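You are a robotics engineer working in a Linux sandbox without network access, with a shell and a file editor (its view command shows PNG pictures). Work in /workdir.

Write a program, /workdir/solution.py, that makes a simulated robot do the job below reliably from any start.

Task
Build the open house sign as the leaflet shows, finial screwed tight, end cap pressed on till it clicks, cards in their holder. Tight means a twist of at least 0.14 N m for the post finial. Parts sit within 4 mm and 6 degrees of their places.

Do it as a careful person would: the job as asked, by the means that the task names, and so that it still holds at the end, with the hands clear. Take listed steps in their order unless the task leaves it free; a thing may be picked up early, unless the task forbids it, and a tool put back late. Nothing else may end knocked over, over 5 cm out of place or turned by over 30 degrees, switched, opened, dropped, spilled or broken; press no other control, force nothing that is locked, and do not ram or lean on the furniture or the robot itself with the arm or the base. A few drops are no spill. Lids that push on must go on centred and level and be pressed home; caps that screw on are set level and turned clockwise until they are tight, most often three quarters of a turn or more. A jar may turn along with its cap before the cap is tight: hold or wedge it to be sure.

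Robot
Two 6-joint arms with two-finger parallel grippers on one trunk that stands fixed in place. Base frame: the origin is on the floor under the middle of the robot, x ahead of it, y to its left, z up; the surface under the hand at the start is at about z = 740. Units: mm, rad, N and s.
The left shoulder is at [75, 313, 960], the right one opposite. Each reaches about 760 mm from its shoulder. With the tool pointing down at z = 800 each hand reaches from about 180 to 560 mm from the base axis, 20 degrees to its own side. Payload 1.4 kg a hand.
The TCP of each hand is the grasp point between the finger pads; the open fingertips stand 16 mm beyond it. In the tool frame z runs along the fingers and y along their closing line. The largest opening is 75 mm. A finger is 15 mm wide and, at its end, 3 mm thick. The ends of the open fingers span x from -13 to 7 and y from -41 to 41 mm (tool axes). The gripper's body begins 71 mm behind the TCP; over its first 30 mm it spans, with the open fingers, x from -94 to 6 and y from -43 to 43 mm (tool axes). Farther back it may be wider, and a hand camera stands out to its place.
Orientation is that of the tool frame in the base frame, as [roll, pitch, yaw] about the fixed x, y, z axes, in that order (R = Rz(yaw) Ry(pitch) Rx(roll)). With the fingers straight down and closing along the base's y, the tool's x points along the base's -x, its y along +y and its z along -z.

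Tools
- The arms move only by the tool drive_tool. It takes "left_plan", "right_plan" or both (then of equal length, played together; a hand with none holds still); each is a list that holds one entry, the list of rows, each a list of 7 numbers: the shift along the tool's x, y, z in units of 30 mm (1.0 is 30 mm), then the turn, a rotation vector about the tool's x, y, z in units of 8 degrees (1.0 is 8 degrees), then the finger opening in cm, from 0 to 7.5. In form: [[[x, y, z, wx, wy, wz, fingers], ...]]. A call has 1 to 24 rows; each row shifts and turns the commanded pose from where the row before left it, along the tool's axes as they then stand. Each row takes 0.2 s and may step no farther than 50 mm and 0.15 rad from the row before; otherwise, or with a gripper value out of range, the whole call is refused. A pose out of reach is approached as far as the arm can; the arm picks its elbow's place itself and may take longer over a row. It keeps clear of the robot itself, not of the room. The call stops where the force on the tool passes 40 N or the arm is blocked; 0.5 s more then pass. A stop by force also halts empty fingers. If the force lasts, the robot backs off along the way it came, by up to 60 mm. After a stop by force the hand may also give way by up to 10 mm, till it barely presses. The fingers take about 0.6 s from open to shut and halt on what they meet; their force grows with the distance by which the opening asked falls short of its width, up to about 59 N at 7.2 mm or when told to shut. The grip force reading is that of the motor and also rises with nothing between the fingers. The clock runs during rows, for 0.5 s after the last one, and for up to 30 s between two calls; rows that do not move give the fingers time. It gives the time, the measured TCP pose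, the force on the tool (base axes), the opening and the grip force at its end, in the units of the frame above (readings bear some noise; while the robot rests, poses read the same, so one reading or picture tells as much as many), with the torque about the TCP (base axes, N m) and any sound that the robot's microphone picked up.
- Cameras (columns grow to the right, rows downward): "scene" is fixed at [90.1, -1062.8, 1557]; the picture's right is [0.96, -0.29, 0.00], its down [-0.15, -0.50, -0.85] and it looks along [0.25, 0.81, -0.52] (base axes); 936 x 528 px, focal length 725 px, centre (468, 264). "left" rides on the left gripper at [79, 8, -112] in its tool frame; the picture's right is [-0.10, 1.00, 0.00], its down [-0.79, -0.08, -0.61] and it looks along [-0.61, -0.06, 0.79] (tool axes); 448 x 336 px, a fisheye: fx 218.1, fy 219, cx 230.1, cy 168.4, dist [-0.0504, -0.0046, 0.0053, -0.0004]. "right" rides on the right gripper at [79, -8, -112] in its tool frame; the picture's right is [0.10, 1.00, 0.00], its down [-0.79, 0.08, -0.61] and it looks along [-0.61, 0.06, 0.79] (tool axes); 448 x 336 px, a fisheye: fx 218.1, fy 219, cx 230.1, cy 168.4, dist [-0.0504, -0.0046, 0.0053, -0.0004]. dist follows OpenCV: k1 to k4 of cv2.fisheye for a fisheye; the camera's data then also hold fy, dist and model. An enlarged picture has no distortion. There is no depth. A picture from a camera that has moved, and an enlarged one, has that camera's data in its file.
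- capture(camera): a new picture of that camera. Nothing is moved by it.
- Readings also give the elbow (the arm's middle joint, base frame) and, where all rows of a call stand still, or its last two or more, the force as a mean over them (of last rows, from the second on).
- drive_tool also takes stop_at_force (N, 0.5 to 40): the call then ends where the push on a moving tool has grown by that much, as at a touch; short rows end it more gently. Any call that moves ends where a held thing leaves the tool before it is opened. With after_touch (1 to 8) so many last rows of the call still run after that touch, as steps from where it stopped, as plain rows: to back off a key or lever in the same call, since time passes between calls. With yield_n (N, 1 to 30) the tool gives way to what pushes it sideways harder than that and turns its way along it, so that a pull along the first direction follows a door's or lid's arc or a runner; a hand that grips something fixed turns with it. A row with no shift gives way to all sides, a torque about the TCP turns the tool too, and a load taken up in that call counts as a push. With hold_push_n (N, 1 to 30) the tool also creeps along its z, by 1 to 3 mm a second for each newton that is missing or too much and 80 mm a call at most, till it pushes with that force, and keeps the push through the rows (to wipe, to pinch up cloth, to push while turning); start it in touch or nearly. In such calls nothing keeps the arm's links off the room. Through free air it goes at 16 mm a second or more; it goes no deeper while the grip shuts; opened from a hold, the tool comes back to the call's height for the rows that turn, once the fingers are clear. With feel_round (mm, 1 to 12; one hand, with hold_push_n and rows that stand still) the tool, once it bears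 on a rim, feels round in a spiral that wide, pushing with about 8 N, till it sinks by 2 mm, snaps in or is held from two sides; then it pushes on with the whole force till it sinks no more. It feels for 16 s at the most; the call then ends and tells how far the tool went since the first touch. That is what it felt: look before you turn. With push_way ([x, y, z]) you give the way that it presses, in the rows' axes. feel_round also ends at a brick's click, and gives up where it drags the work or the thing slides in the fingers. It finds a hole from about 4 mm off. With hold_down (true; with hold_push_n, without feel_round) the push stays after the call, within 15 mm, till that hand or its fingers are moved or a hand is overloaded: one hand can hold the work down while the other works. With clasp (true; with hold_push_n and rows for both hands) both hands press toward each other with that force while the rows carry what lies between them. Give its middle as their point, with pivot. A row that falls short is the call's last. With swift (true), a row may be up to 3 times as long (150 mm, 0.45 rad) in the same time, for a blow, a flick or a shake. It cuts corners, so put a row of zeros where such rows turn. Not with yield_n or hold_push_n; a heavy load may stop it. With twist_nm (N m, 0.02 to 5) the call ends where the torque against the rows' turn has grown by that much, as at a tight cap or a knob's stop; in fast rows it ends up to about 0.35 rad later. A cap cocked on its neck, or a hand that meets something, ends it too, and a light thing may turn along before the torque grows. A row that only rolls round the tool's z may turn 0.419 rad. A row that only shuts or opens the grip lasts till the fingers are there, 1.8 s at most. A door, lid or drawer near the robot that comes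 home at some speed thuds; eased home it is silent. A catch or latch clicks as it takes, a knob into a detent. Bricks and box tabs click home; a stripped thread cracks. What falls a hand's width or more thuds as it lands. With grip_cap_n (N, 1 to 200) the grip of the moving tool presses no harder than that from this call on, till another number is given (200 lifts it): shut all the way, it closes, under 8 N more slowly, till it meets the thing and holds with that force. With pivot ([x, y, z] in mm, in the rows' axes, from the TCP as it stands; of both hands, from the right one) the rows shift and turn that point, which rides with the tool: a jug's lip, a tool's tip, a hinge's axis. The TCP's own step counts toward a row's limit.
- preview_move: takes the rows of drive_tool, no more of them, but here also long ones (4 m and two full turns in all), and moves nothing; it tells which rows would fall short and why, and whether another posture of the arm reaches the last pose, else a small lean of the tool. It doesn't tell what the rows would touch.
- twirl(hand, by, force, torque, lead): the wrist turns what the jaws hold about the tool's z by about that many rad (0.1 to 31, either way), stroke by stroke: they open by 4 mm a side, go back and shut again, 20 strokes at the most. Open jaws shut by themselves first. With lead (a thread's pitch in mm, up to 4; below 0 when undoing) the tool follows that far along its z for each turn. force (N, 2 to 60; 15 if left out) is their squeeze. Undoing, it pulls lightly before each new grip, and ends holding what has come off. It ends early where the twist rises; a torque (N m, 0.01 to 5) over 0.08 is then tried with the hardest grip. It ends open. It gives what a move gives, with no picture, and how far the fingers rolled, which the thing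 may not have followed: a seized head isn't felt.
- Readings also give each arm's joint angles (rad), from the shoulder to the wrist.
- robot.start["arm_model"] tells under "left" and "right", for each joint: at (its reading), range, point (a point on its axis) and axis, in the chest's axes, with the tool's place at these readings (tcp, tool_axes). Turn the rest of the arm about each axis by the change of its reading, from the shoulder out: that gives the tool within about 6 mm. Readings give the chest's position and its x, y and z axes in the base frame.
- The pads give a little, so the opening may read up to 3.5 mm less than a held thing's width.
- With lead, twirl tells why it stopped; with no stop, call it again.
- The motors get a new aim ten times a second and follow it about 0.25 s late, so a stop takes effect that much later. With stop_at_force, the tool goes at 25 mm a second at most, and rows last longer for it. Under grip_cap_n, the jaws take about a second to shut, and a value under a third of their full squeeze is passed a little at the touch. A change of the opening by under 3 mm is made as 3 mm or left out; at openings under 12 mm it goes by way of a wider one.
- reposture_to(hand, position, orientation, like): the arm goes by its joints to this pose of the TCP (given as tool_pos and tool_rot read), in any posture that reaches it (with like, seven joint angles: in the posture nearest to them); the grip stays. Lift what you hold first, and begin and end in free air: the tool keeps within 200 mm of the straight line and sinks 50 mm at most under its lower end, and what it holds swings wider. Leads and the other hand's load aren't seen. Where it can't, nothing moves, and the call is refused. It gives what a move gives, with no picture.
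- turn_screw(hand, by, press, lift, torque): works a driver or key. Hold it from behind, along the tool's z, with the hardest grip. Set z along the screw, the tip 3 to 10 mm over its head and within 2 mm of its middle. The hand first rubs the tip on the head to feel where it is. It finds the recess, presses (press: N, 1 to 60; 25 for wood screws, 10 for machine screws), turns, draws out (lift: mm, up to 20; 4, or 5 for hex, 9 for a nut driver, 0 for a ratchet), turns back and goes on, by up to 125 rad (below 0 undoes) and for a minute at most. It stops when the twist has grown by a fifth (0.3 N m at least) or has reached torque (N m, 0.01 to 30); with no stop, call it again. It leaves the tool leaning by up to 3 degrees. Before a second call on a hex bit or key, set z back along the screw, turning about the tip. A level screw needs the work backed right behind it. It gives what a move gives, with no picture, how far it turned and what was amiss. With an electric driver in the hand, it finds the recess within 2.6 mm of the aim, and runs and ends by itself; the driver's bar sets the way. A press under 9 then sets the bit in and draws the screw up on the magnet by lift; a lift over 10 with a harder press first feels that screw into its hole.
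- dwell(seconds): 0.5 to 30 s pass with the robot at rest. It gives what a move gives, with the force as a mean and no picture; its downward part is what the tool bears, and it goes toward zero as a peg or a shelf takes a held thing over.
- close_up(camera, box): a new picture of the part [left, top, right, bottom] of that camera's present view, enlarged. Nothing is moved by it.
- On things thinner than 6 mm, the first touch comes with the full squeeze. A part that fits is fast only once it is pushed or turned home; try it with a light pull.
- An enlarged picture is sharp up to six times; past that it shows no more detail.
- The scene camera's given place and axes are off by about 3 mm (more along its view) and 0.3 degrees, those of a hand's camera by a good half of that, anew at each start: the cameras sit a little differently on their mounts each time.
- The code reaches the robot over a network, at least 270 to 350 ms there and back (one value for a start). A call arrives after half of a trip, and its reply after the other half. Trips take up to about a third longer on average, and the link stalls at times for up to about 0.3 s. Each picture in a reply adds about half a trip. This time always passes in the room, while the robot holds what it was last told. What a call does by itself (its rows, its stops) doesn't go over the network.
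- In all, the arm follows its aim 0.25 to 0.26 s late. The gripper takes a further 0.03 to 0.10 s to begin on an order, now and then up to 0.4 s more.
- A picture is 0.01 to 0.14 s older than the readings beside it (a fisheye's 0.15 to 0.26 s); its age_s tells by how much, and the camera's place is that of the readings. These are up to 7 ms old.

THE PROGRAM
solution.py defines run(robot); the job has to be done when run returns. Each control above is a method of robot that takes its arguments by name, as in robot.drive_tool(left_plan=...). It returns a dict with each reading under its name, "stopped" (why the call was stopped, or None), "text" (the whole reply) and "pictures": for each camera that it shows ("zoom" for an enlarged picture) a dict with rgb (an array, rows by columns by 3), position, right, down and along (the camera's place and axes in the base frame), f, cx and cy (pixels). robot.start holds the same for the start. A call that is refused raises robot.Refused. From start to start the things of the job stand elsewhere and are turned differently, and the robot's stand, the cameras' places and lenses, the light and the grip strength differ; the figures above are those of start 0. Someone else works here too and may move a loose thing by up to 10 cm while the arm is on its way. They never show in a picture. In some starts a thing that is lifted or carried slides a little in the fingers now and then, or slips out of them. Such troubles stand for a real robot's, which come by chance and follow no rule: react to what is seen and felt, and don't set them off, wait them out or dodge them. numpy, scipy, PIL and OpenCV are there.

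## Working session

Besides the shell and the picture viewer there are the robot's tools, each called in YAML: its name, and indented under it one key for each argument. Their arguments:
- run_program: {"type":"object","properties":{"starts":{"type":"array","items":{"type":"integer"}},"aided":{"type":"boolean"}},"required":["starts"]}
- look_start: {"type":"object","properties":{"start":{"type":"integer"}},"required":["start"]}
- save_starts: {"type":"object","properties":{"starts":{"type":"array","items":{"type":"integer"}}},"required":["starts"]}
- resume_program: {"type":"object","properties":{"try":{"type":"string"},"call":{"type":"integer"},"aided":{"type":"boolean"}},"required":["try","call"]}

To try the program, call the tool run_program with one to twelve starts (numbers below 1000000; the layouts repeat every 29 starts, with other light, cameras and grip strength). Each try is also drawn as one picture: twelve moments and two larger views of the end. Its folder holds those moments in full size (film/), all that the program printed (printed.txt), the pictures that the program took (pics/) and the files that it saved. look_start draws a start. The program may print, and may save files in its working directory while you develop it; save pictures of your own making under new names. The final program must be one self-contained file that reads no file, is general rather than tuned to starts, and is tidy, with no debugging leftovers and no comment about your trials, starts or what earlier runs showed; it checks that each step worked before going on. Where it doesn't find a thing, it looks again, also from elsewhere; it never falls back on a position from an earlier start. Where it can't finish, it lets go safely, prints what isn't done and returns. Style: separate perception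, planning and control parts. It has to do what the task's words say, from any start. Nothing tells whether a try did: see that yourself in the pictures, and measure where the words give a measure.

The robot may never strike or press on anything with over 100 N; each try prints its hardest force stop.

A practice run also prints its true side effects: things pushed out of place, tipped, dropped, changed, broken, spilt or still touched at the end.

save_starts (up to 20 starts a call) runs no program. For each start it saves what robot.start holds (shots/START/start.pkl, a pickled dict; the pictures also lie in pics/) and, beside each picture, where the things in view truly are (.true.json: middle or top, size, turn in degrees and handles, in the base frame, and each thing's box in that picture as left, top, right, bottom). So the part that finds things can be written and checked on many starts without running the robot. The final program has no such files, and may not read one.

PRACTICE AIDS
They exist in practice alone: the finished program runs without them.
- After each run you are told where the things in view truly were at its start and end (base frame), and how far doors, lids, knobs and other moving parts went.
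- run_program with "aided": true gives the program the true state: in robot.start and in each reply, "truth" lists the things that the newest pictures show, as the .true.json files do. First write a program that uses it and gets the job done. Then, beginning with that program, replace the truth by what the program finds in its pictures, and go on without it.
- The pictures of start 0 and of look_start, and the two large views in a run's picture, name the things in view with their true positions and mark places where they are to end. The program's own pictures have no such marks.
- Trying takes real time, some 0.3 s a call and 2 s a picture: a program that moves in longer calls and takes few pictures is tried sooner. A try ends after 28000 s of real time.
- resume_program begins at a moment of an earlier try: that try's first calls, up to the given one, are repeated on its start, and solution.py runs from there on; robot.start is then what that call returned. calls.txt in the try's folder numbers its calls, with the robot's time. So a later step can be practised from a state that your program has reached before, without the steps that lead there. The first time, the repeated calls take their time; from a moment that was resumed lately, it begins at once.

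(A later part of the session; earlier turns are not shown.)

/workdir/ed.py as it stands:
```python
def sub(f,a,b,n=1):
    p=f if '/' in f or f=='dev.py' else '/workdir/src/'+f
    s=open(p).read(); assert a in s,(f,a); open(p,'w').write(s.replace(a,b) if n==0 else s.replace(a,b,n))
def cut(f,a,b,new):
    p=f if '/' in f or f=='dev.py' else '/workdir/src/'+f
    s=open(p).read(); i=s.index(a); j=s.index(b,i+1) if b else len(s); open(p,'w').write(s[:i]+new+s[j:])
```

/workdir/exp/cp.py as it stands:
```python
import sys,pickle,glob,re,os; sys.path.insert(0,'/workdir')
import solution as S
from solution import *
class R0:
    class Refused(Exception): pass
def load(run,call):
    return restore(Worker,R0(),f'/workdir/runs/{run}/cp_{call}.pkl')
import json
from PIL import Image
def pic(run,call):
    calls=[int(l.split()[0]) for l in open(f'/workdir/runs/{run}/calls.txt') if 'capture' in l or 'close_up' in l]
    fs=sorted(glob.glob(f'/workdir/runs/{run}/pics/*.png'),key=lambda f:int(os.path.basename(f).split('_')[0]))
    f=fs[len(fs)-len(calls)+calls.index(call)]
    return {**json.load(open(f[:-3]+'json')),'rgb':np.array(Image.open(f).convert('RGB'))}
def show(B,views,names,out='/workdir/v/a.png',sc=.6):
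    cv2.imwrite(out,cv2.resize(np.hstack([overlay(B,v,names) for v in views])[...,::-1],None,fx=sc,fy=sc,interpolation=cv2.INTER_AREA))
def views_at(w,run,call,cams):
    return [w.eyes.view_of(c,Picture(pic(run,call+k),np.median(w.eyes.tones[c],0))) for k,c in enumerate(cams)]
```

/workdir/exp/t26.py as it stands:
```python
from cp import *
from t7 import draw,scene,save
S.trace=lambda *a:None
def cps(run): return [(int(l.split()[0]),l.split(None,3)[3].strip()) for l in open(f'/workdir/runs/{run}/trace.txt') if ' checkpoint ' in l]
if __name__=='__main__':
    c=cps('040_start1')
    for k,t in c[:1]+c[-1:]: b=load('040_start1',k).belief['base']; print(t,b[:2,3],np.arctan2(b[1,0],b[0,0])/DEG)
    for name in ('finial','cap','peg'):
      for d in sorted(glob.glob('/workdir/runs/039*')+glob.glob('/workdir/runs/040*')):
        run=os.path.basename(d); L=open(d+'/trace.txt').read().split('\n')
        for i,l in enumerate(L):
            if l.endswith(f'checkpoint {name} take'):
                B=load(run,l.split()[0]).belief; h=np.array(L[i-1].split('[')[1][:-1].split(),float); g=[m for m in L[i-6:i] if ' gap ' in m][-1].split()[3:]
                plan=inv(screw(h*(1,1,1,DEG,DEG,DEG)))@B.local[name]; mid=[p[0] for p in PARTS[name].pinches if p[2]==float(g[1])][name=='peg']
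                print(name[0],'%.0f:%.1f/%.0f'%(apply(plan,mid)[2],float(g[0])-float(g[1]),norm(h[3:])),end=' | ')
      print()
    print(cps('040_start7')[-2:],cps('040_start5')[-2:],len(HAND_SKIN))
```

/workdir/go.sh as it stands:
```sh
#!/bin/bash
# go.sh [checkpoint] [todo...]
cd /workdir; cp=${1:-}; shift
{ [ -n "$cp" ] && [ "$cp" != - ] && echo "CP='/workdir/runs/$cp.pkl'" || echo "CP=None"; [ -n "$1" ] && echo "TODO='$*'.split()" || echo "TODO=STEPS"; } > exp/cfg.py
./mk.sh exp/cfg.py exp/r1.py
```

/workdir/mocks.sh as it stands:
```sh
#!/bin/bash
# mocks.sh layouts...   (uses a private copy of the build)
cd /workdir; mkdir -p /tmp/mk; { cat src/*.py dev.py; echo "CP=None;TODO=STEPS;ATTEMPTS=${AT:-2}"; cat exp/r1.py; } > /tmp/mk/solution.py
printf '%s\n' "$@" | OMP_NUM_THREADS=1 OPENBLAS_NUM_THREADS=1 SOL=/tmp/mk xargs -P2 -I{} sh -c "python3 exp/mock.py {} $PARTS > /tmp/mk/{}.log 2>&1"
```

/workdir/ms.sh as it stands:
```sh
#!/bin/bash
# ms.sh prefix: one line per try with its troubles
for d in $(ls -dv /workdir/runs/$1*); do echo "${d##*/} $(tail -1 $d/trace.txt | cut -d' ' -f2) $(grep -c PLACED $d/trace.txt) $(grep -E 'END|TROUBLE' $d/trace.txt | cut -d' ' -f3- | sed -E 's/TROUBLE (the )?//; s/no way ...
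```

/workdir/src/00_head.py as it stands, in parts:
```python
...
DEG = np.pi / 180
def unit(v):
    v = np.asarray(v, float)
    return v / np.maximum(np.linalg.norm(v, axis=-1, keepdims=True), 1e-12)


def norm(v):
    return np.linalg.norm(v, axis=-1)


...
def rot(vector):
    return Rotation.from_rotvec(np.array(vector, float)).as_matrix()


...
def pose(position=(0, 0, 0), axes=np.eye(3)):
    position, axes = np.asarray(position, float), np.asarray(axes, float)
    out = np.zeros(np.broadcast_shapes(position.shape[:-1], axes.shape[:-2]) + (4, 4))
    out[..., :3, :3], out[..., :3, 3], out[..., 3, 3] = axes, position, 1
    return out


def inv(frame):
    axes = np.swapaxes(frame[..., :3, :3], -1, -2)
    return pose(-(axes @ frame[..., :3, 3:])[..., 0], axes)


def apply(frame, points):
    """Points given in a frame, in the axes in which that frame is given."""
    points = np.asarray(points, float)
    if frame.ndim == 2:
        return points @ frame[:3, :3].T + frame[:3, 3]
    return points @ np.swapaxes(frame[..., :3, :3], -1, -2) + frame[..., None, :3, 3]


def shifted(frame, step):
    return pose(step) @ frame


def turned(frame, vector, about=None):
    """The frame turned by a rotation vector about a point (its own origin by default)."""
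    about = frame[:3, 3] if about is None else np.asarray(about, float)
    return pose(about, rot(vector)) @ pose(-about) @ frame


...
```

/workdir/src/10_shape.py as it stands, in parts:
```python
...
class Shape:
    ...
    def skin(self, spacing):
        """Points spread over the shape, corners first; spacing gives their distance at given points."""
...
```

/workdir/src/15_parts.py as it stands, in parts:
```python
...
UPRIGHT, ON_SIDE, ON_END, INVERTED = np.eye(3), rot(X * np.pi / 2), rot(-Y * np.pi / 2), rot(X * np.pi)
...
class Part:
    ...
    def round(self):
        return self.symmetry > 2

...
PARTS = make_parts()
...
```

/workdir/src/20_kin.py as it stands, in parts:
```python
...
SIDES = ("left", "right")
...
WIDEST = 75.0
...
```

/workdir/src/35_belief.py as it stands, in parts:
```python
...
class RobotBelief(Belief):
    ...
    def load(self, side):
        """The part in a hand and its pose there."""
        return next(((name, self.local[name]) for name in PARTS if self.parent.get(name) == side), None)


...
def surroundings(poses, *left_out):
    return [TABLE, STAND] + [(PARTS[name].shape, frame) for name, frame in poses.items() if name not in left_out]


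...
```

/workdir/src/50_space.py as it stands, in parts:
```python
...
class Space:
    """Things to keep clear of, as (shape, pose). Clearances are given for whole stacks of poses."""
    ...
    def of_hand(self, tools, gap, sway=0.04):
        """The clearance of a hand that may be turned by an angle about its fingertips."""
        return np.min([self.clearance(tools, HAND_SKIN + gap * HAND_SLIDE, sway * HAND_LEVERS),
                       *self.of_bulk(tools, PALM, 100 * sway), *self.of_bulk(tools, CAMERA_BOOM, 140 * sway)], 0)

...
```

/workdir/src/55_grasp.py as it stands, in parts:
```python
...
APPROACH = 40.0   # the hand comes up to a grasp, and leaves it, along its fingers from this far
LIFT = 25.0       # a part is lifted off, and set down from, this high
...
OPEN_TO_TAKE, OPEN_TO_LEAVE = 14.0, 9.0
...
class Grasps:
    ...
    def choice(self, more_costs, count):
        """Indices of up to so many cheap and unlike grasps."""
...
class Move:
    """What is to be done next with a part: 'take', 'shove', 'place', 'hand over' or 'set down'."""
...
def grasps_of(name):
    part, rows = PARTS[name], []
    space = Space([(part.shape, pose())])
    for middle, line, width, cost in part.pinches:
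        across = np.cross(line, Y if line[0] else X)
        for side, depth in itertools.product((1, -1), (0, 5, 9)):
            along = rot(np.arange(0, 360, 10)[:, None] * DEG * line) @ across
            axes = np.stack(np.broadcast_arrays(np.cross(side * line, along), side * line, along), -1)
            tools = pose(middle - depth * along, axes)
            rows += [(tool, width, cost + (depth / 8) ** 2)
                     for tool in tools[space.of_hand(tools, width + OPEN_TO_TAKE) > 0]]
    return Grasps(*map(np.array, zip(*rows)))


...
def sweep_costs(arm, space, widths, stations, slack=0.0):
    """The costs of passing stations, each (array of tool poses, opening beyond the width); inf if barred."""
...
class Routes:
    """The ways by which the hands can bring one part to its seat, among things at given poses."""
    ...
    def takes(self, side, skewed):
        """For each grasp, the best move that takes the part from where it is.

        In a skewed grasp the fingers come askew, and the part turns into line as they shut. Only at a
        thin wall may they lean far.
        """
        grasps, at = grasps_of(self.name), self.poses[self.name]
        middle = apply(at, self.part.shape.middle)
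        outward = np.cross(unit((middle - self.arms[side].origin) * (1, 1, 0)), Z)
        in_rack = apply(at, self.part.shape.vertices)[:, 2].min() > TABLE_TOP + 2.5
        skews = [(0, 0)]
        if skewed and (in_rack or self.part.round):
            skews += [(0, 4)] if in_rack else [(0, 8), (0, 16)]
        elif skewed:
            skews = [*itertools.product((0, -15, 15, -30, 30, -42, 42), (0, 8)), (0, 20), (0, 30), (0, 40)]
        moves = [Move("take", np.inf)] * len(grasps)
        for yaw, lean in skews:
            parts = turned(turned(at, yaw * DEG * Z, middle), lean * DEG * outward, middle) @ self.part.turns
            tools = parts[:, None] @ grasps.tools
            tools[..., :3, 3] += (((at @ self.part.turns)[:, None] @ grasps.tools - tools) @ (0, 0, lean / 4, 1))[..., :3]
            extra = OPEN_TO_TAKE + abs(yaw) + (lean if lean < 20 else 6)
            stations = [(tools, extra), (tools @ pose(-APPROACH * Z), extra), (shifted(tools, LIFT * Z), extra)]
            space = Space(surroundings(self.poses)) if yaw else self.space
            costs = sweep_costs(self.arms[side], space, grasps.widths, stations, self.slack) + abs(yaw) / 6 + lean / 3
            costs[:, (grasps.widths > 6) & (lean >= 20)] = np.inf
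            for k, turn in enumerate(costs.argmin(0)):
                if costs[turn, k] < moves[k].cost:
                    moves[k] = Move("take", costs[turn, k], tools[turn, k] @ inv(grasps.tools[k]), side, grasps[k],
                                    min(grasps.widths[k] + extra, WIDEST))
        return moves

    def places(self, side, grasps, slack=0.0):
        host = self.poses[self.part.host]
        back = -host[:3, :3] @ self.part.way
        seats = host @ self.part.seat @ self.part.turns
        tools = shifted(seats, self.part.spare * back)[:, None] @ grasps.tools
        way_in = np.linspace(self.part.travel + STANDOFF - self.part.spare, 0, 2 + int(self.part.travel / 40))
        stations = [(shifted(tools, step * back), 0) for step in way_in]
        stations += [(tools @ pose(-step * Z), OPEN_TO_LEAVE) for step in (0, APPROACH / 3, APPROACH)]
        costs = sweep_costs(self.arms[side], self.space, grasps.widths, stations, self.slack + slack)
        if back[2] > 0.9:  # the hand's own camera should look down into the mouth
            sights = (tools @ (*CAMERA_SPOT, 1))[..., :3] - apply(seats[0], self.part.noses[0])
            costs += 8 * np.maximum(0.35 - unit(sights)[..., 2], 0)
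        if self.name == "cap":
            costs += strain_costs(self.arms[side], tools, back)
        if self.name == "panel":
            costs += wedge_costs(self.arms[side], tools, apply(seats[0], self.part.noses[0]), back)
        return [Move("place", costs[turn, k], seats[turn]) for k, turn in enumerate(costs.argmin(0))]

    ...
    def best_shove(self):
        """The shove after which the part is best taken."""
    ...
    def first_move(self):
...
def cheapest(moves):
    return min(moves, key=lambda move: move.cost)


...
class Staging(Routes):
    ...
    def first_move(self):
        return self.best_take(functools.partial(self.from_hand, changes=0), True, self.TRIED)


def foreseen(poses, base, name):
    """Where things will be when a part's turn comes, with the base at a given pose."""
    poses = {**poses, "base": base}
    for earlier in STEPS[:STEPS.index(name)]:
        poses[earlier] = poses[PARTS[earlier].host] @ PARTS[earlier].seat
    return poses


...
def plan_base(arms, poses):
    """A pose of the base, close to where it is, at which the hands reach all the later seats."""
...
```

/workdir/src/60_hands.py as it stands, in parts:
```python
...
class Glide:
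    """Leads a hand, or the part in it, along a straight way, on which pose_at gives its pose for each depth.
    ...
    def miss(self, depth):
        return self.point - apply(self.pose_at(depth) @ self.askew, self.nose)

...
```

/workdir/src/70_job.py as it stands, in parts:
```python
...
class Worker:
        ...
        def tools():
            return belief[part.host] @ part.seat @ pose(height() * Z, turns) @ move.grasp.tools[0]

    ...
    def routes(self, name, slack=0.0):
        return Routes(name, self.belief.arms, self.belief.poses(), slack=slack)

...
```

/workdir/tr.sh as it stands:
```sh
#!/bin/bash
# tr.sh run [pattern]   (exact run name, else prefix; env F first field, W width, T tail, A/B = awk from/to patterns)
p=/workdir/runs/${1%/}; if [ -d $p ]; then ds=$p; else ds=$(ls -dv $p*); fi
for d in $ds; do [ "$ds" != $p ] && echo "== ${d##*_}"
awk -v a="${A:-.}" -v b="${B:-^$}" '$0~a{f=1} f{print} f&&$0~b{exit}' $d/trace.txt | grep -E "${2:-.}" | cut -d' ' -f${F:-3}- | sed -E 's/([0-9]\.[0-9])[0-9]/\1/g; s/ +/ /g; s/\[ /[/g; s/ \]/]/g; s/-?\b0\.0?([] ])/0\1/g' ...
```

```bash
cd /workdir && A='post lined' H=24 ./tr.sh mock9; ./tr.sh mock9 'holder|gap' | head; ./tr.sh mock6 'holder|gap' | head -20; cat exp/mock.py | head -70
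```

```text
checkpoint post lined up
seen -12.8 [-1.3 2.8 0] [0.8 0.3 -0.2]
steer -11.0 [1.2 -1.8 -0.9] [-0.3 -0.1 -0.1]
steer -8.0 [0.5 -0.7 -0.3] [-0.3 -0.1 -0.1]
seen -7.6 [0.5 -0.7 0] [-0.3 -0.1 -0.1]
steer -5.0 [0.2 -0.3 -0.1] [-0.3 -0.1 -0.1]
steer -2.5 [0.1 -0.2 -0.1] [-0.3 -0.1 -0.1]
edge [14. 14. 0] -> 11.3 [-4.4 0.9 0]
seen 11.3 [-4.4 0.9 0] [0 0.6 -0.8]
steer -11.0 [0 0 0.3] [-0.3 -0.1 -0.1]
steer -8.0 [0 0 0.2] [-0.3 -0.1 -0.1]
seen -8.2 [0 0 0] [-0.3 -0.1 -0.1]
steer -5.0 [0 0 0.1] [-0.3 -0.1 -0.1]
steer -2.5 [0 0 0] [-0.3 -0.1 -0.1]
edge [-14. 14. 0] -> 15.2 [-5.5 3.1 0]
seen 15.2 [-5.5 3.1 0] [0.2 0.9 0.1]
steer -11.0 [0 0 0] [-0.3 -0.1 -0.1]
steer -8.0 [0 0 0] [-0.3 -0.1 -0.1]
seen -8.0 [0 0 0] [-0.3 -0.1 -0.1]
steer -5.0 [0 0 0] [-0.3 -0.1 -0.1]
steer -2.5 [0 0 0] [-0.3 -0.1 -0.1]
press 3.0 1 0 -> 5.9 [-3.1 1.3 0] [0 0.4 -0.2] [-0.5, 0.6, -0.3]
press 8.9 2.9 1.2 -> 17.1 [-8.9 3.7 0] [0.5 1.6 -0.4] [-0.5, 0.6, -0.3]
seen 17.1 [-8.9 3.7 0] [0.5 1.6 -0.4]
SURVEYED ['base 0mm 0deg', 'rack 0mm 0deg', 'leaflet', 'panel 1mm 0deg', 'rider 0mm 0deg', 'holder 0mm 0deg', 'arm 0mm 0deg', 'post 0mm 0deg', 'cards 
gap 29.3 30
MOVE holder take left 48.1 staging
gap 22.8 5.5
TROUBLE the fingers shut to 23 mm on the holder
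MOVE holder take left 31.6 staging
gap 5.0 5.5
checkpoint holder take
MOVE holder set down left 11.3 staging
checkpoint holder set down
SURVEYED ['base 0mm 0deg', 'rack 0mm 0deg', 'leaflet 0mm 0deg', 'panel 1mm 0deg', 'rider 0mm 0deg', 'holder 0mm 0deg', 'arm 0mm 0deg', 'post 0mm 0deg'
gap 27.5 28
gap 15.5 16
gap 15.5 16.0
gap 24.1 24.6
gap 24.1 24.6
gap 29.4 30
gap 4.5 5
gap 4.5 5
gap 30.7 32
gap 28.5 30
MOVE holder take right 14.3 
gap 12.5 5.5
TROUBLE the fingers shut to 12 mm on the holder
MOVE holder take right 15.1 
gap 25.5 26.0
checkpoint holder take
MOVE holder place right 6.5 
checkpoint holder lined up
ENTERED holder 0
"""offline stand-in: python3 exp/mock.py layout [eyes] [parts...]"""
import sys,os,pickle,json,glob,types; sys.path.insert(0,os.environ.get('SOL','/workdir'))
import solution as S
from solution import *
dense=functools.cache(lambda n:PARTS[n].shape.skin(lambda p:2))
class Mock:
    class Refused(Exception): pass
    def __init__(s,k):
        s.start=pickle.load(open(f'/workdir/shots/{k}/start.pkl','rb')); tr={}
        for f in glob.glob(f'/workdir/shots/{k}/pics/*.true.json'):
            j=json.load(open(f))
            for t in (j if isinstance(j,list) else j['things']):
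                if t['name'] in NAMES: tr[NAMES[t['name']]]=t
        s.start['truth']=list(tr.values()); s.W={n:true_pose(t) for n,t in tr.items()}
        if 'leaflet' not in s.W: s.W['leaflet']=pickle.load(open('/workdir/exp/leaf.pkl','rb')).get(k,pose(np.r_[s.W['base'][:2,3]+(290,-240),0],rot(-Z*np.pi/2))@resting('leaflet',UPRIGHT))
        s.B=RobotBelief(s.start); s.K={h:Kinematics(h,s.start) for h in SIDES}; s.r={k:v for k,v in s.start.items() if k not in('pictures','truth')}
        s.aim={h:s.K[h].tool(s.B.q[h]) for h in SIDES}; s.held={}; s.posting=set(); s.note=''; s.n=0; s.events={}; s.turn=0
        s.tone={c:Picture(d).table_tone for c,d in s.start['pictures'].items()}
    def reply(s,stop=None):
        s.n+=1
        if s.n in s.events: s.events.pop(s.n)(s)
        out={**s.r,'stopped':stop,'text':'chest axes'+s.note}; s.note=''; return out
    def setq(s,h):
        K=s.K[h]; q=K.solve(s.aim[h])[0]; r=np.zeros(7); r[K.READ_INDEX]=q*K.signs+K.READ_ZERO
        s.r[h+'_joint angles']=r.tolist(); s.B.read(s.r)
        if h in s.held: n,g=s.held[h]; s.W[n]=s.B[h]@g
    def reposture_to(s,hand,position,orientation,like):
        s.aim[hand]=pose(position,Rotation.from_euler('xyz',orientation).as_matrix()); s.setq(hand); return s.reply()
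    def dwell(s,seconds): return s.reply()
    def seat(s,n): return s.W[n] if n=='base' else s.seat(PARTS[n].host)@PARTS[n].seat
    def drive_tool(s,**k):
        stop=None
        for h in SIDES:
            if h+'_plan' not in k: continue
            rows=np.array(k[h+'_plan'][0]); assert len(rows)<=24 and norm(rows[:,:3]).max()*30<50 and norm(rows[:,3:6]).max()*8*DEG<.15
            if s.turn>20 and 'twist_nm' in k: rows=rows[:1]
            for r in rows: s.aim[h]=s.aim[h]@screw(r[:6]*np.r_[30,30,30,[8*DEG]*3])
            f0=s.W['finial']; T0=s.B[h]; s.setq(h); o=rows[-1,6]*10; T=s.B[h]
            if o>1 or h in s.held: s.posting.discard(h)
            if h in s.posting and len(k)<3 and 'left_plan' not in k or h in s.posting and 'right_plan' not in k:
                b0=s.W['base']; D=nudged(b0,difference(T@inv(T0)@b0,b0)*(1,1,0,0,0,1))@inv(b0)
                for n in [n for n in s.W if n=='base' or PARTS[n].host and norm((s.seat(n)-s.W[n])[:3,3])<30]: s.W[n]=D@s.W[n]
            if h in s.held and o>s.r[h+'_finger_gap']+.5:
                n=s.held.pop(h)[0]
                if not(PARTS[n].host and norm((s.seat(n)-s.W[n])[:3,3])<30): s.W[n]=shifted(s.W[n],Z*(740-apply(s.W[n],PARTS[n].shape.vertices)[:,2].min()))
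                else:
                    s.W[n]=max(s.seat(n)@PARTS[n].turns,key=lambda e:(e*s.W[n])[:3,:3].sum())
                    if n=='finial': s.W[n]=shifted(s.W[n],max(0,3-s.turn/6.28)*Z)
            if h not in s.held:
                was=s.r[h+'_finger_gap']; s.r[h+'_finger_gap']=o
                for n,F in s.W.items() if o<1 else ():
                    if n in('leaflet','base','rack') or norm((F-T)[:3,3])>250: continue
                    P=apply(inv(T)@F,dense(n)); P=P[(P[:,0]<6)&(P[:,0]>P[:,2]-21)&(P[:,2]>-6)&(P[:,2]<16)&(abs(P[:,1])<was/2+2),1]
                    if len(P):
                        if not PARTS[n].round and not(n=='post' and F[2,2]>.9):
                            L=max((g*F[:3,:3]@p[1] for p in PARTS[n].pinches for g in(1,-1)),key=lambda l:l@T[:3,1]); F=turned(F,swing(L,T[:3,1]),T[:3,3])
                            P=apply(inv(T)@F,dense(n)); P=P[(P[:,0]<6)&(P[:,0]>P[:,2]-21)&(P[:,2]>-6)&(P[:,2]<16)&(abs(P[:,1])<was/2+2),1]
                        s.r[h+'_finger_gap']=np.ptp(P)-.5
                        if n!='post' or F[2,2]<.9 or F[2,3]>755: s.held[h]=(n,inv(T)@F)
                        else: s.posting.add(h)
            n=s.held.get(h,[0])[0]
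            if n=='cap' and norm((s.seat(n)-s.W[n])[:3,3])<14: s.note='\nheard: snap'
            if n=='finial' and norm((s.seat(n)-s.W[n])[:3,3])<8:
                s.turn-=difference(s.W[n],f0)[5]
                if s.turn>20 and 'twist_nm' in k: stop='the torque grew'
        s.B.read(s.r); return s.reply(stop)
    def render(s,camera,d,F):
        p=Picture(d); h,w=p.rgb.shape[:2]; px=np.stack(np.meshgrid(np.arange(0,w,2)+.5,np.arange(0,h,2)+.5),-1)
        things=surroundings(s.W)+[b for x in SIDES for b in s.B.bodies(x,x!=camera)]
        paint=cast([(a,inv(F)@b) for a,b in things],p.rays(px).reshape(-1,3))[1].reshape(px.shape[:2])
```

```bash
cd /workdir && cat > exp/t31.py <<'E'
from t26 import *
import time
P=PARTS['holder']; P.pinches=[p for p in P.pinches if p[2]>6]
for k in (9,6,1):
    w=load(f'mock{k}',cps(f'mock{k}')[0][0]); B=w.belief; print(k,B['holder'][:2,3],np.arctan2(B['holder'][1,0],B['holder'][0,0])/DEG,B['base'][:2,3])
    base=plan_base(B.arms,B.poses())
    for poses in (B.poses(),foreseen(B.poses(),base,'holder')):
      for it in range(3):
        r=Routes('holder',B.arms,poses,slack=2.); t=time.time()
        print(' take',[round(cheapest(r.takes(h,True)).cost,1) for h in SIDES],end=' '); m=r.first_move(); print('first',round(m.cost,1),end=' ')
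        if m.cost<20: break
        m=r.best_shove(); print('shove',round(m.cost,1),m.side,m.step,round(time.time()-t))
        if not np.isfinite(m.cost): break
        poses={**poses,'holder':m.part}
      print()
E
cd exp && python3 t31.py
```

```text
9 [697.  48.] -121.99999999999999 [570. -25.]
 take [inf, inf] first inf shove inf None None 3

 take [inf, inf] first inf shove inf None None 4

6 [ 515. -479.] -99.0 [ 470. -175.]
 take [inf, np.float64(0.2)] first 1.8 
 take [inf, np.float64(0.2)] first 14.2 
1 [ 390. -526.] 82.0 [ 470. -175.]
 take [inf, np.float64(0.0)] first 1.5 
 take [inf, np.float64(0.0)] first 8.6 
```

```bash
cd /workdir && cat > /tmp/e3.py <<'E'
from ed import *
G='src/55_grasp.py'
sub(G,'''if yaw else self.space''','''if yaw or lean >= 20 else self.space''')
sub(G,'''            costs[:, (grasps.widths > 6) & (lean >= 20)] = np.inf
''','''            costs[:, np.where(grasps.widths > 6, lean >= 20, lean == 8)] = np.inf
''')
sub('exp/mock.py','''class Mock:''','''S.Glide.aside=property(lambda g:norm(g.miss(g.depth))*(g.depth<-1 or g.part is None))
class Mock:''')
E
PYTHONPATH=/workdir python3 /tmp/e3.py; ./go.sh - && timeout 570 ./mocks.sh 9 6 5 13; for k in 9 6 5 13; do ./ms.sh mock$k; ./tr.sh mock$k 'MOVE' | cut -d' ' -f2- | tr '\n' '|'; echo; done
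```

```text
mock9 122s 7 6 NOWAY holder|END undone ['holder', 'cards'] true |
cap take right 21.8 staging|cap set down right 12.7 staging|holder shove None inf 2.0 staging|holder shove None inf 2.0 staging|post take right 10.2 |post hand over right 8.0 |post place left 0 |arm take right 9.9 |arm hand over right 7.1 |arm place left 0.1 |holder shove None inf 2.0 staging|holder shove None inf 2.0 staging|peg take left 9.3 |peg place left 4.3 |panel take left 10.8 |panel hand over left 10.0 |panel place right 1.8 |cap take right 4.7 |cap place right 1.2 |rider take left 15.8 |rider hand over left 11.4 |rider place right 3.7 |finial take right 8.7 |finial place right 3.1 |holder shove None inf 2.0 |holder shove None inf 2.0 |
mock6 102s 9 fingers shut to 12 mm on the holder|END undone [] true |
post take left 2.1 |post place left 0 |arm take right 2.2 |arm place right 0.3 |peg take right 11.3 |peg place right 5.1 |panel take left 13.9 |panel hand over left 13.7 |panel place right 6.7 |cap take right 9.0 |cap place right 4.2 |rider take left 14.8 |rider hand over left 11.1 |rider place right 3.0 |finial take right 14.5 |finial set down right 13.1 |finial take right 6.1 |finial place right 2.4 |holder take right 14.3 |holder take right 15.1 |holder place right 6.5 |cards take right 32.4 |cards set down right 17.4 |cards take right 11.4 |cards place right 9.4 |
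mock5 94s 9 END undone [] true |
post take left 7.3 |post place left 2.2 |arm take right 5.1 |arm place right 2.2 |peg take left 4.9 |peg place left 1.2 |panel take left 9.5 |panel hand over left 9.0 |panel place right 0.9 |cap take right 4.9 |cap place right 1.1 |rider take left 11.1 |rider hand over left 8.5 |rider place right 0.2 |finial take right 9.2 |finial place right 4.7 |holder take right 11.3 |holder hand over right 9.9 |holder place left 1.2 |cards take left 11.0 |cards set down left 10.9 |cards take left 4.9 |cards place left 3.1 |
mock13 129s 9 END undone [] true |
post take right 2.9 |post place right 0.6 |arm take right 7.7 |arm place right 4.8 |peg take left 7.7 |peg place left 4.0 |panel take left 14.3 |panel hand over left 14.2 |panel place right 7.4 |cap take right 9.9 |cap place right 4.3 |rider take left 17.9 |rider hand over left 14.2 |rider place right 6.1 |finial take right 4.8 |finial place right 0.3 |holder take right 21.0 |holder set down right 12.5 |holder take right 6.4 |holder place right 3.8 |cards take right 24.8 |cards set down right 13.5 |cards take right 7.2 |cards place right 5.2 |
```

```bash
cd /workdir && cat > exp/t31.py <<'E'
from t26 import *
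w=load('mock9',cps('mock9')[0][0]); B=w.belief; at=B['holder']; part=PARTS['holder']; g=grasps_of('holder'); g=g[g.widths<6]; print(len(g))
middle=apply(at,part.shape.middle); arm=B.arms['left']; outward=np.cross(unit((middle-arm.origin)*(1,1,0)),Z)
own=Space([(part.shape,at)]); rest=Space(surroundings(B.poses(),'holder')); best=[]
for lean in (20,30,40,45):
  for ax in (outward,at[:3,0]*np.sign(at[:3,0]@outward)):
   for piv in (3,6,10,13):
    parts=turned(at,lean*DEG*ax,middle)@part.turns; tools=parts[:,None]@g.tools
    tools[...,:3,3]+=(((at@part.turns)[:,None]@g.tools-tools)@(0,0,piv,1))[...,:3]
    c=sweep_costs(arm,rest,g.widths,[(tools,20),(tools@pose(-40*Z),20),(shifted(tools,25*Z),20)]); ok=np.isfinite(c)
    if ok.any(): print(lean,ax is outward,piv,ok.sum(),round(c.min(),1),[round(own.of_hand(tools[ok],gap).max(),1) for gap in (16,19.5,22,25.5)])
E
cd exp && python3 t31.py | sed 's/np.float64//g'
```

```text
232
40 True 3 2 10.2 [(-2.9), (-2.6), (-2.4), (-2.2)]
40 True 6 2 10.0 [(-2.5), (-2.8), (-1.8), (-1.8)]
40 True 10 2 10.2 [(-1.8), (-1.7), (-2.7), (-2.8)]
40 True 13 4 10.8 [(-2.1), (-3.2), (-2.5), (-3.0)]
40 False 3 2 12.7 [(-3.1), (-2.7), (-2.3), (-2.4)]
45 True 13 2 9.6 [(-2.3), (-3.4), (-2.6), (-3.1)]
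```

```bash
cd /workdir && cat > exp/t31.py <<'E'
from t26 import *
w=load('mock9',cps('mock9')[0][0]); B=w.belief; at=B['holder']; part=PARTS['holder']
arm=B.arms['left']; own=Space([(part.shape,at)]); rest=Space(surroundings(B.poses(),'holder')); r=np.random.default_rng(0); N=60000
sg=np.sign(at[0,1]); F=at@pose(axes=rot(Z*np.pi*(sg<0)))
P=r.uniform((-40,-22,20,25,-40,-10),(40,-8,34,55,40,10),(N,6)); s=r.choice((0,np.pi),N)
R=rot(P[:,5:6]*DEG*Z)@rot(P[:,3:4]*DEG*X)@rot(P[:,4:5]*DEG*Y)@INVERTED@rot(s[:,None]*Z)
tools=F@pose(P[:,:3],R)
for gap in (19.5,25.5):
    o=own.of_hand(tools,gap); tips=apply(inv(F)@tools,np.array([(0,gap/2,16),(0,-gap/2,16),(0,0,16)]))
    k=np.flatnonzero((o>0)&(tips[:,:2,1].max(1)<7)&(tips[:,:2,1].max(1)>-7)&(tips[:,:2,1].min(1)<-13)&(tips[:,2,2]<20)); T=tools[k]
    c=sweep_costs(arm,rest,5.5,[(T,gap-5.5),(T@pose(-40*Z),gap-5.5),(shifted(T,25*Z),0)]); print(gap,len(k),np.isfinite(c).sum())
    for j in np.argsort(c-2*o[k])[:8]: print(P[k[j]].round(),round(s[k[j]]),round(c[j],1),round(o[k[j]],1))
E
cd exp && python3 t31.py | sed 's/np.float64//g'
```

```text
19.5 6854 4
[-11. -18.  31.  35. -18.  10.] 3 9.5 2.8
[-18. -18.  31.  35. -16.   9.] 3 8.8 2.3
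[-21. -18.  30.  36. -17.  10.] 3 9.9 1.5
[ 10. -21.  33.  32. -15.   9.] 3 11.1 0.3
[  4. -16.  25.  39.   5.  -2.] 0 inf 0.2
[ 26. -15.  24.  32.   2.   4.] 0 inf 0.5
[  6. -19.  30.  40.  19.  -3.] 0 inf 2.3
[-11. -18.  26.  45.   7.   4.] 3 inf 0.1
25.5 15288 2
[-18. -18.  31.  35. -16.   9.] 3 9.3 3.6
[-21. -18.  30.  36. -17.  10.] 3 9.9 3.2
[-24. -20.  30.  49.  -3.  -0.] 0 inf 3.3
[-36. -21.  24.  55.  -8.  -5.] 0 inf 0.9
[ -8. -16.  29.  40. -27. -10.] 3 inf 2.3
[ 37. -22.  31.  26.  25.   8.] 3 inf 0.5
[ 24. -16.  25.  37.  -2.   4.] 0 inf 1.1
[  5. -22.  27.  43. -21.   9.] 3 inf 1.9
```

```bash
cd /workdir && cat > /tmp/e3.py <<'E'
from ed import *
G='src/55_grasp.py'
cut(G,'        skews = [(0, 0)]\n','    def places(','''        skews = [(0, 0)]
        if skewed and (in_rack or self.part.round):
            skews += [(0, 4)] if in_rack else [(0, 8), (0, 16)]
        elif skewed:
            skews = [*itertools.product((0, -15, 15, -30, 30, -42, 42), (0, 8))]
            skews += [(0, lean) for lean in range(20, 46, 3)] * (self.name == "holder")
        moves, whole = [Move("take", np.inf)] * len(grasps), Space(surroundings(self.poses))
        for yaw, lean in skews:
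            parts = turned(turned(at, yaw * DEG * Z, middle), lean * DEG * outward, middle) @ self.part.turns
            tools = parts[:, None] @ grasps.tools
            pivot = (0, 0, lean / 4 if lean < 20 else 12, 1)
            tools[..., :3, 3] += (((at @ self.part.turns)[:, None] @ grasps.tools - tools) @ pivot)[..., :3]
            extra = OPEN_TO_TAKE + abs(yaw) + (lean if lean < 20 else 6)
            stations = [(tools, extra), (tools @ pose(-APPROACH * Z), extra), (shifted(tools, LIFT * Z), extra)]
            space = whole if yaw or lean >= 20 else self.space
            costs = sweep_costs(self.arms[side], space, grasps.widths, stations, self.slack) + abs(yaw) / 6 + lean / 3
            costs[:, np.where(grasps.widths > 6, lean >= 20, yaw != 0 or lean == 8)] = np.inf
            for k, turn in enumerate(costs.argmin(0)):
                if costs[turn, k] < moves[k].cost:
                    moves[k] = Move("take", costs[turn, k], tools[turn, k] @ inv(grasps.tools[k]), side, grasps[k],
                                    min(grasps.widths[k] + extra, WIDEST))
        return moves

''')
E
PYTHONPATH=/workdir python3 /tmp/e3.py; ./go.sh - && timeout 570 ./mocks.sh 9 6; for k in 9 6; do ./ms.sh mock$k; ./tr.sh mock$k 'MOVE (holder|cards)' | cut -d' ' -f2- | tr '\n' '|'; echo; done
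```

```text
mock9 103s 9 END undone [] true |
holder take left 45.4 2.0 staging|holder set down left 11.3 staging|holder take left 4.3 |holder place left 1.6 |cards take left 6.0 |cards place left 3.5 |
mock6 111s 9 fingers shut to 12 mm on the holder|END undone [] true |
holder take right 14.3 |holder take right 15.1 |holder place right 6.5 |cards take right 32.4 |cards set down right 17.4 |cards take right 11.4 |cards place right 9.4 |
```

```bash
cd /workdir && cat > /tmp/e3.py <<'E'
from ed import *
G='src/55_grasp.py'
sub(G,'''            rows += [(tool, width, cost + (depth / 8) ** 2)
                     for tool in tools[space.of_hand(tools, width + OPEN_TO_TAKE) > 0]]''','''            rows += [(tool, width, cost + (depth / 8) ** 2 + 3 * np.exp(-clear))
                     for tool, clear in zip(tools, space.of_hand(tools, width + OPEN_TO_TAKE)) if clear > 0]''')
E
PYTHONPATH=/workdir python3 /tmp/e3.py; ./go.sh - && timeout 570 ./mocks.sh 9 6 13 14 2 11; for k in 9 6 13 14 2 11; do ./ms.sh mock$k; done; ./go.sh -; rm -rf old/src_043; cp -r src old/src_043
```

```text
mock9 104s 9 END undone [] true |
mock6 119s 9 fingers shut to 12 mm on the holder|END undone [] true |
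mock13 130s 9 END undone [] true |
mock14 85s 9 END undone [] true |
mock2 123s 9 END undone [] true |
mock11 90s 9 END undone [] true |
```

```bash
cd /workdir && cat > exp/t31.py <<'E'
from t26 import *
w=load('mock6',[k for k,t in cps('mock6') if t=='finial installed'][0]); B=w.belief; m=w.routes('holder').first_move()
T=inv(B['holder'])@m.part@m.grasp.tools[0]; print(m.cost,m.gap,T,Space([(PARTS['holder'].shape,pose())]).of_hand(T[None],m.gap))
P=PARTS['holder'].shape.skin(lambda p:2); Q=apply(inv(T),P); k=(Q[:,0]<6)&(Q[:,0]>Q[:,2]-21)&(Q[:,2]>-6)&(Q[:,2]<16)&(abs(Q[:,1])<12)&(abs(Q[:,1])>4); print(P[k][:5],Q[k][:5])
E
cd exp && python3 t31.py
```

```text
15.11369973195947 19.5 [[  0.98   0.     0.17 -20.  ]
 [ -0.    -1.    -0.   -10.25]
 [  0.17   0.    -0.98  28.  ]
 [  0.     0.     0.     1.  ]] [1.42]
[[-45.5    0.    28.  ]
 [-45.5   -3.71  28.  ]] [[-25.11 -10.25  -4.43]
 [-25.11  -6.54  -4.43]]
```

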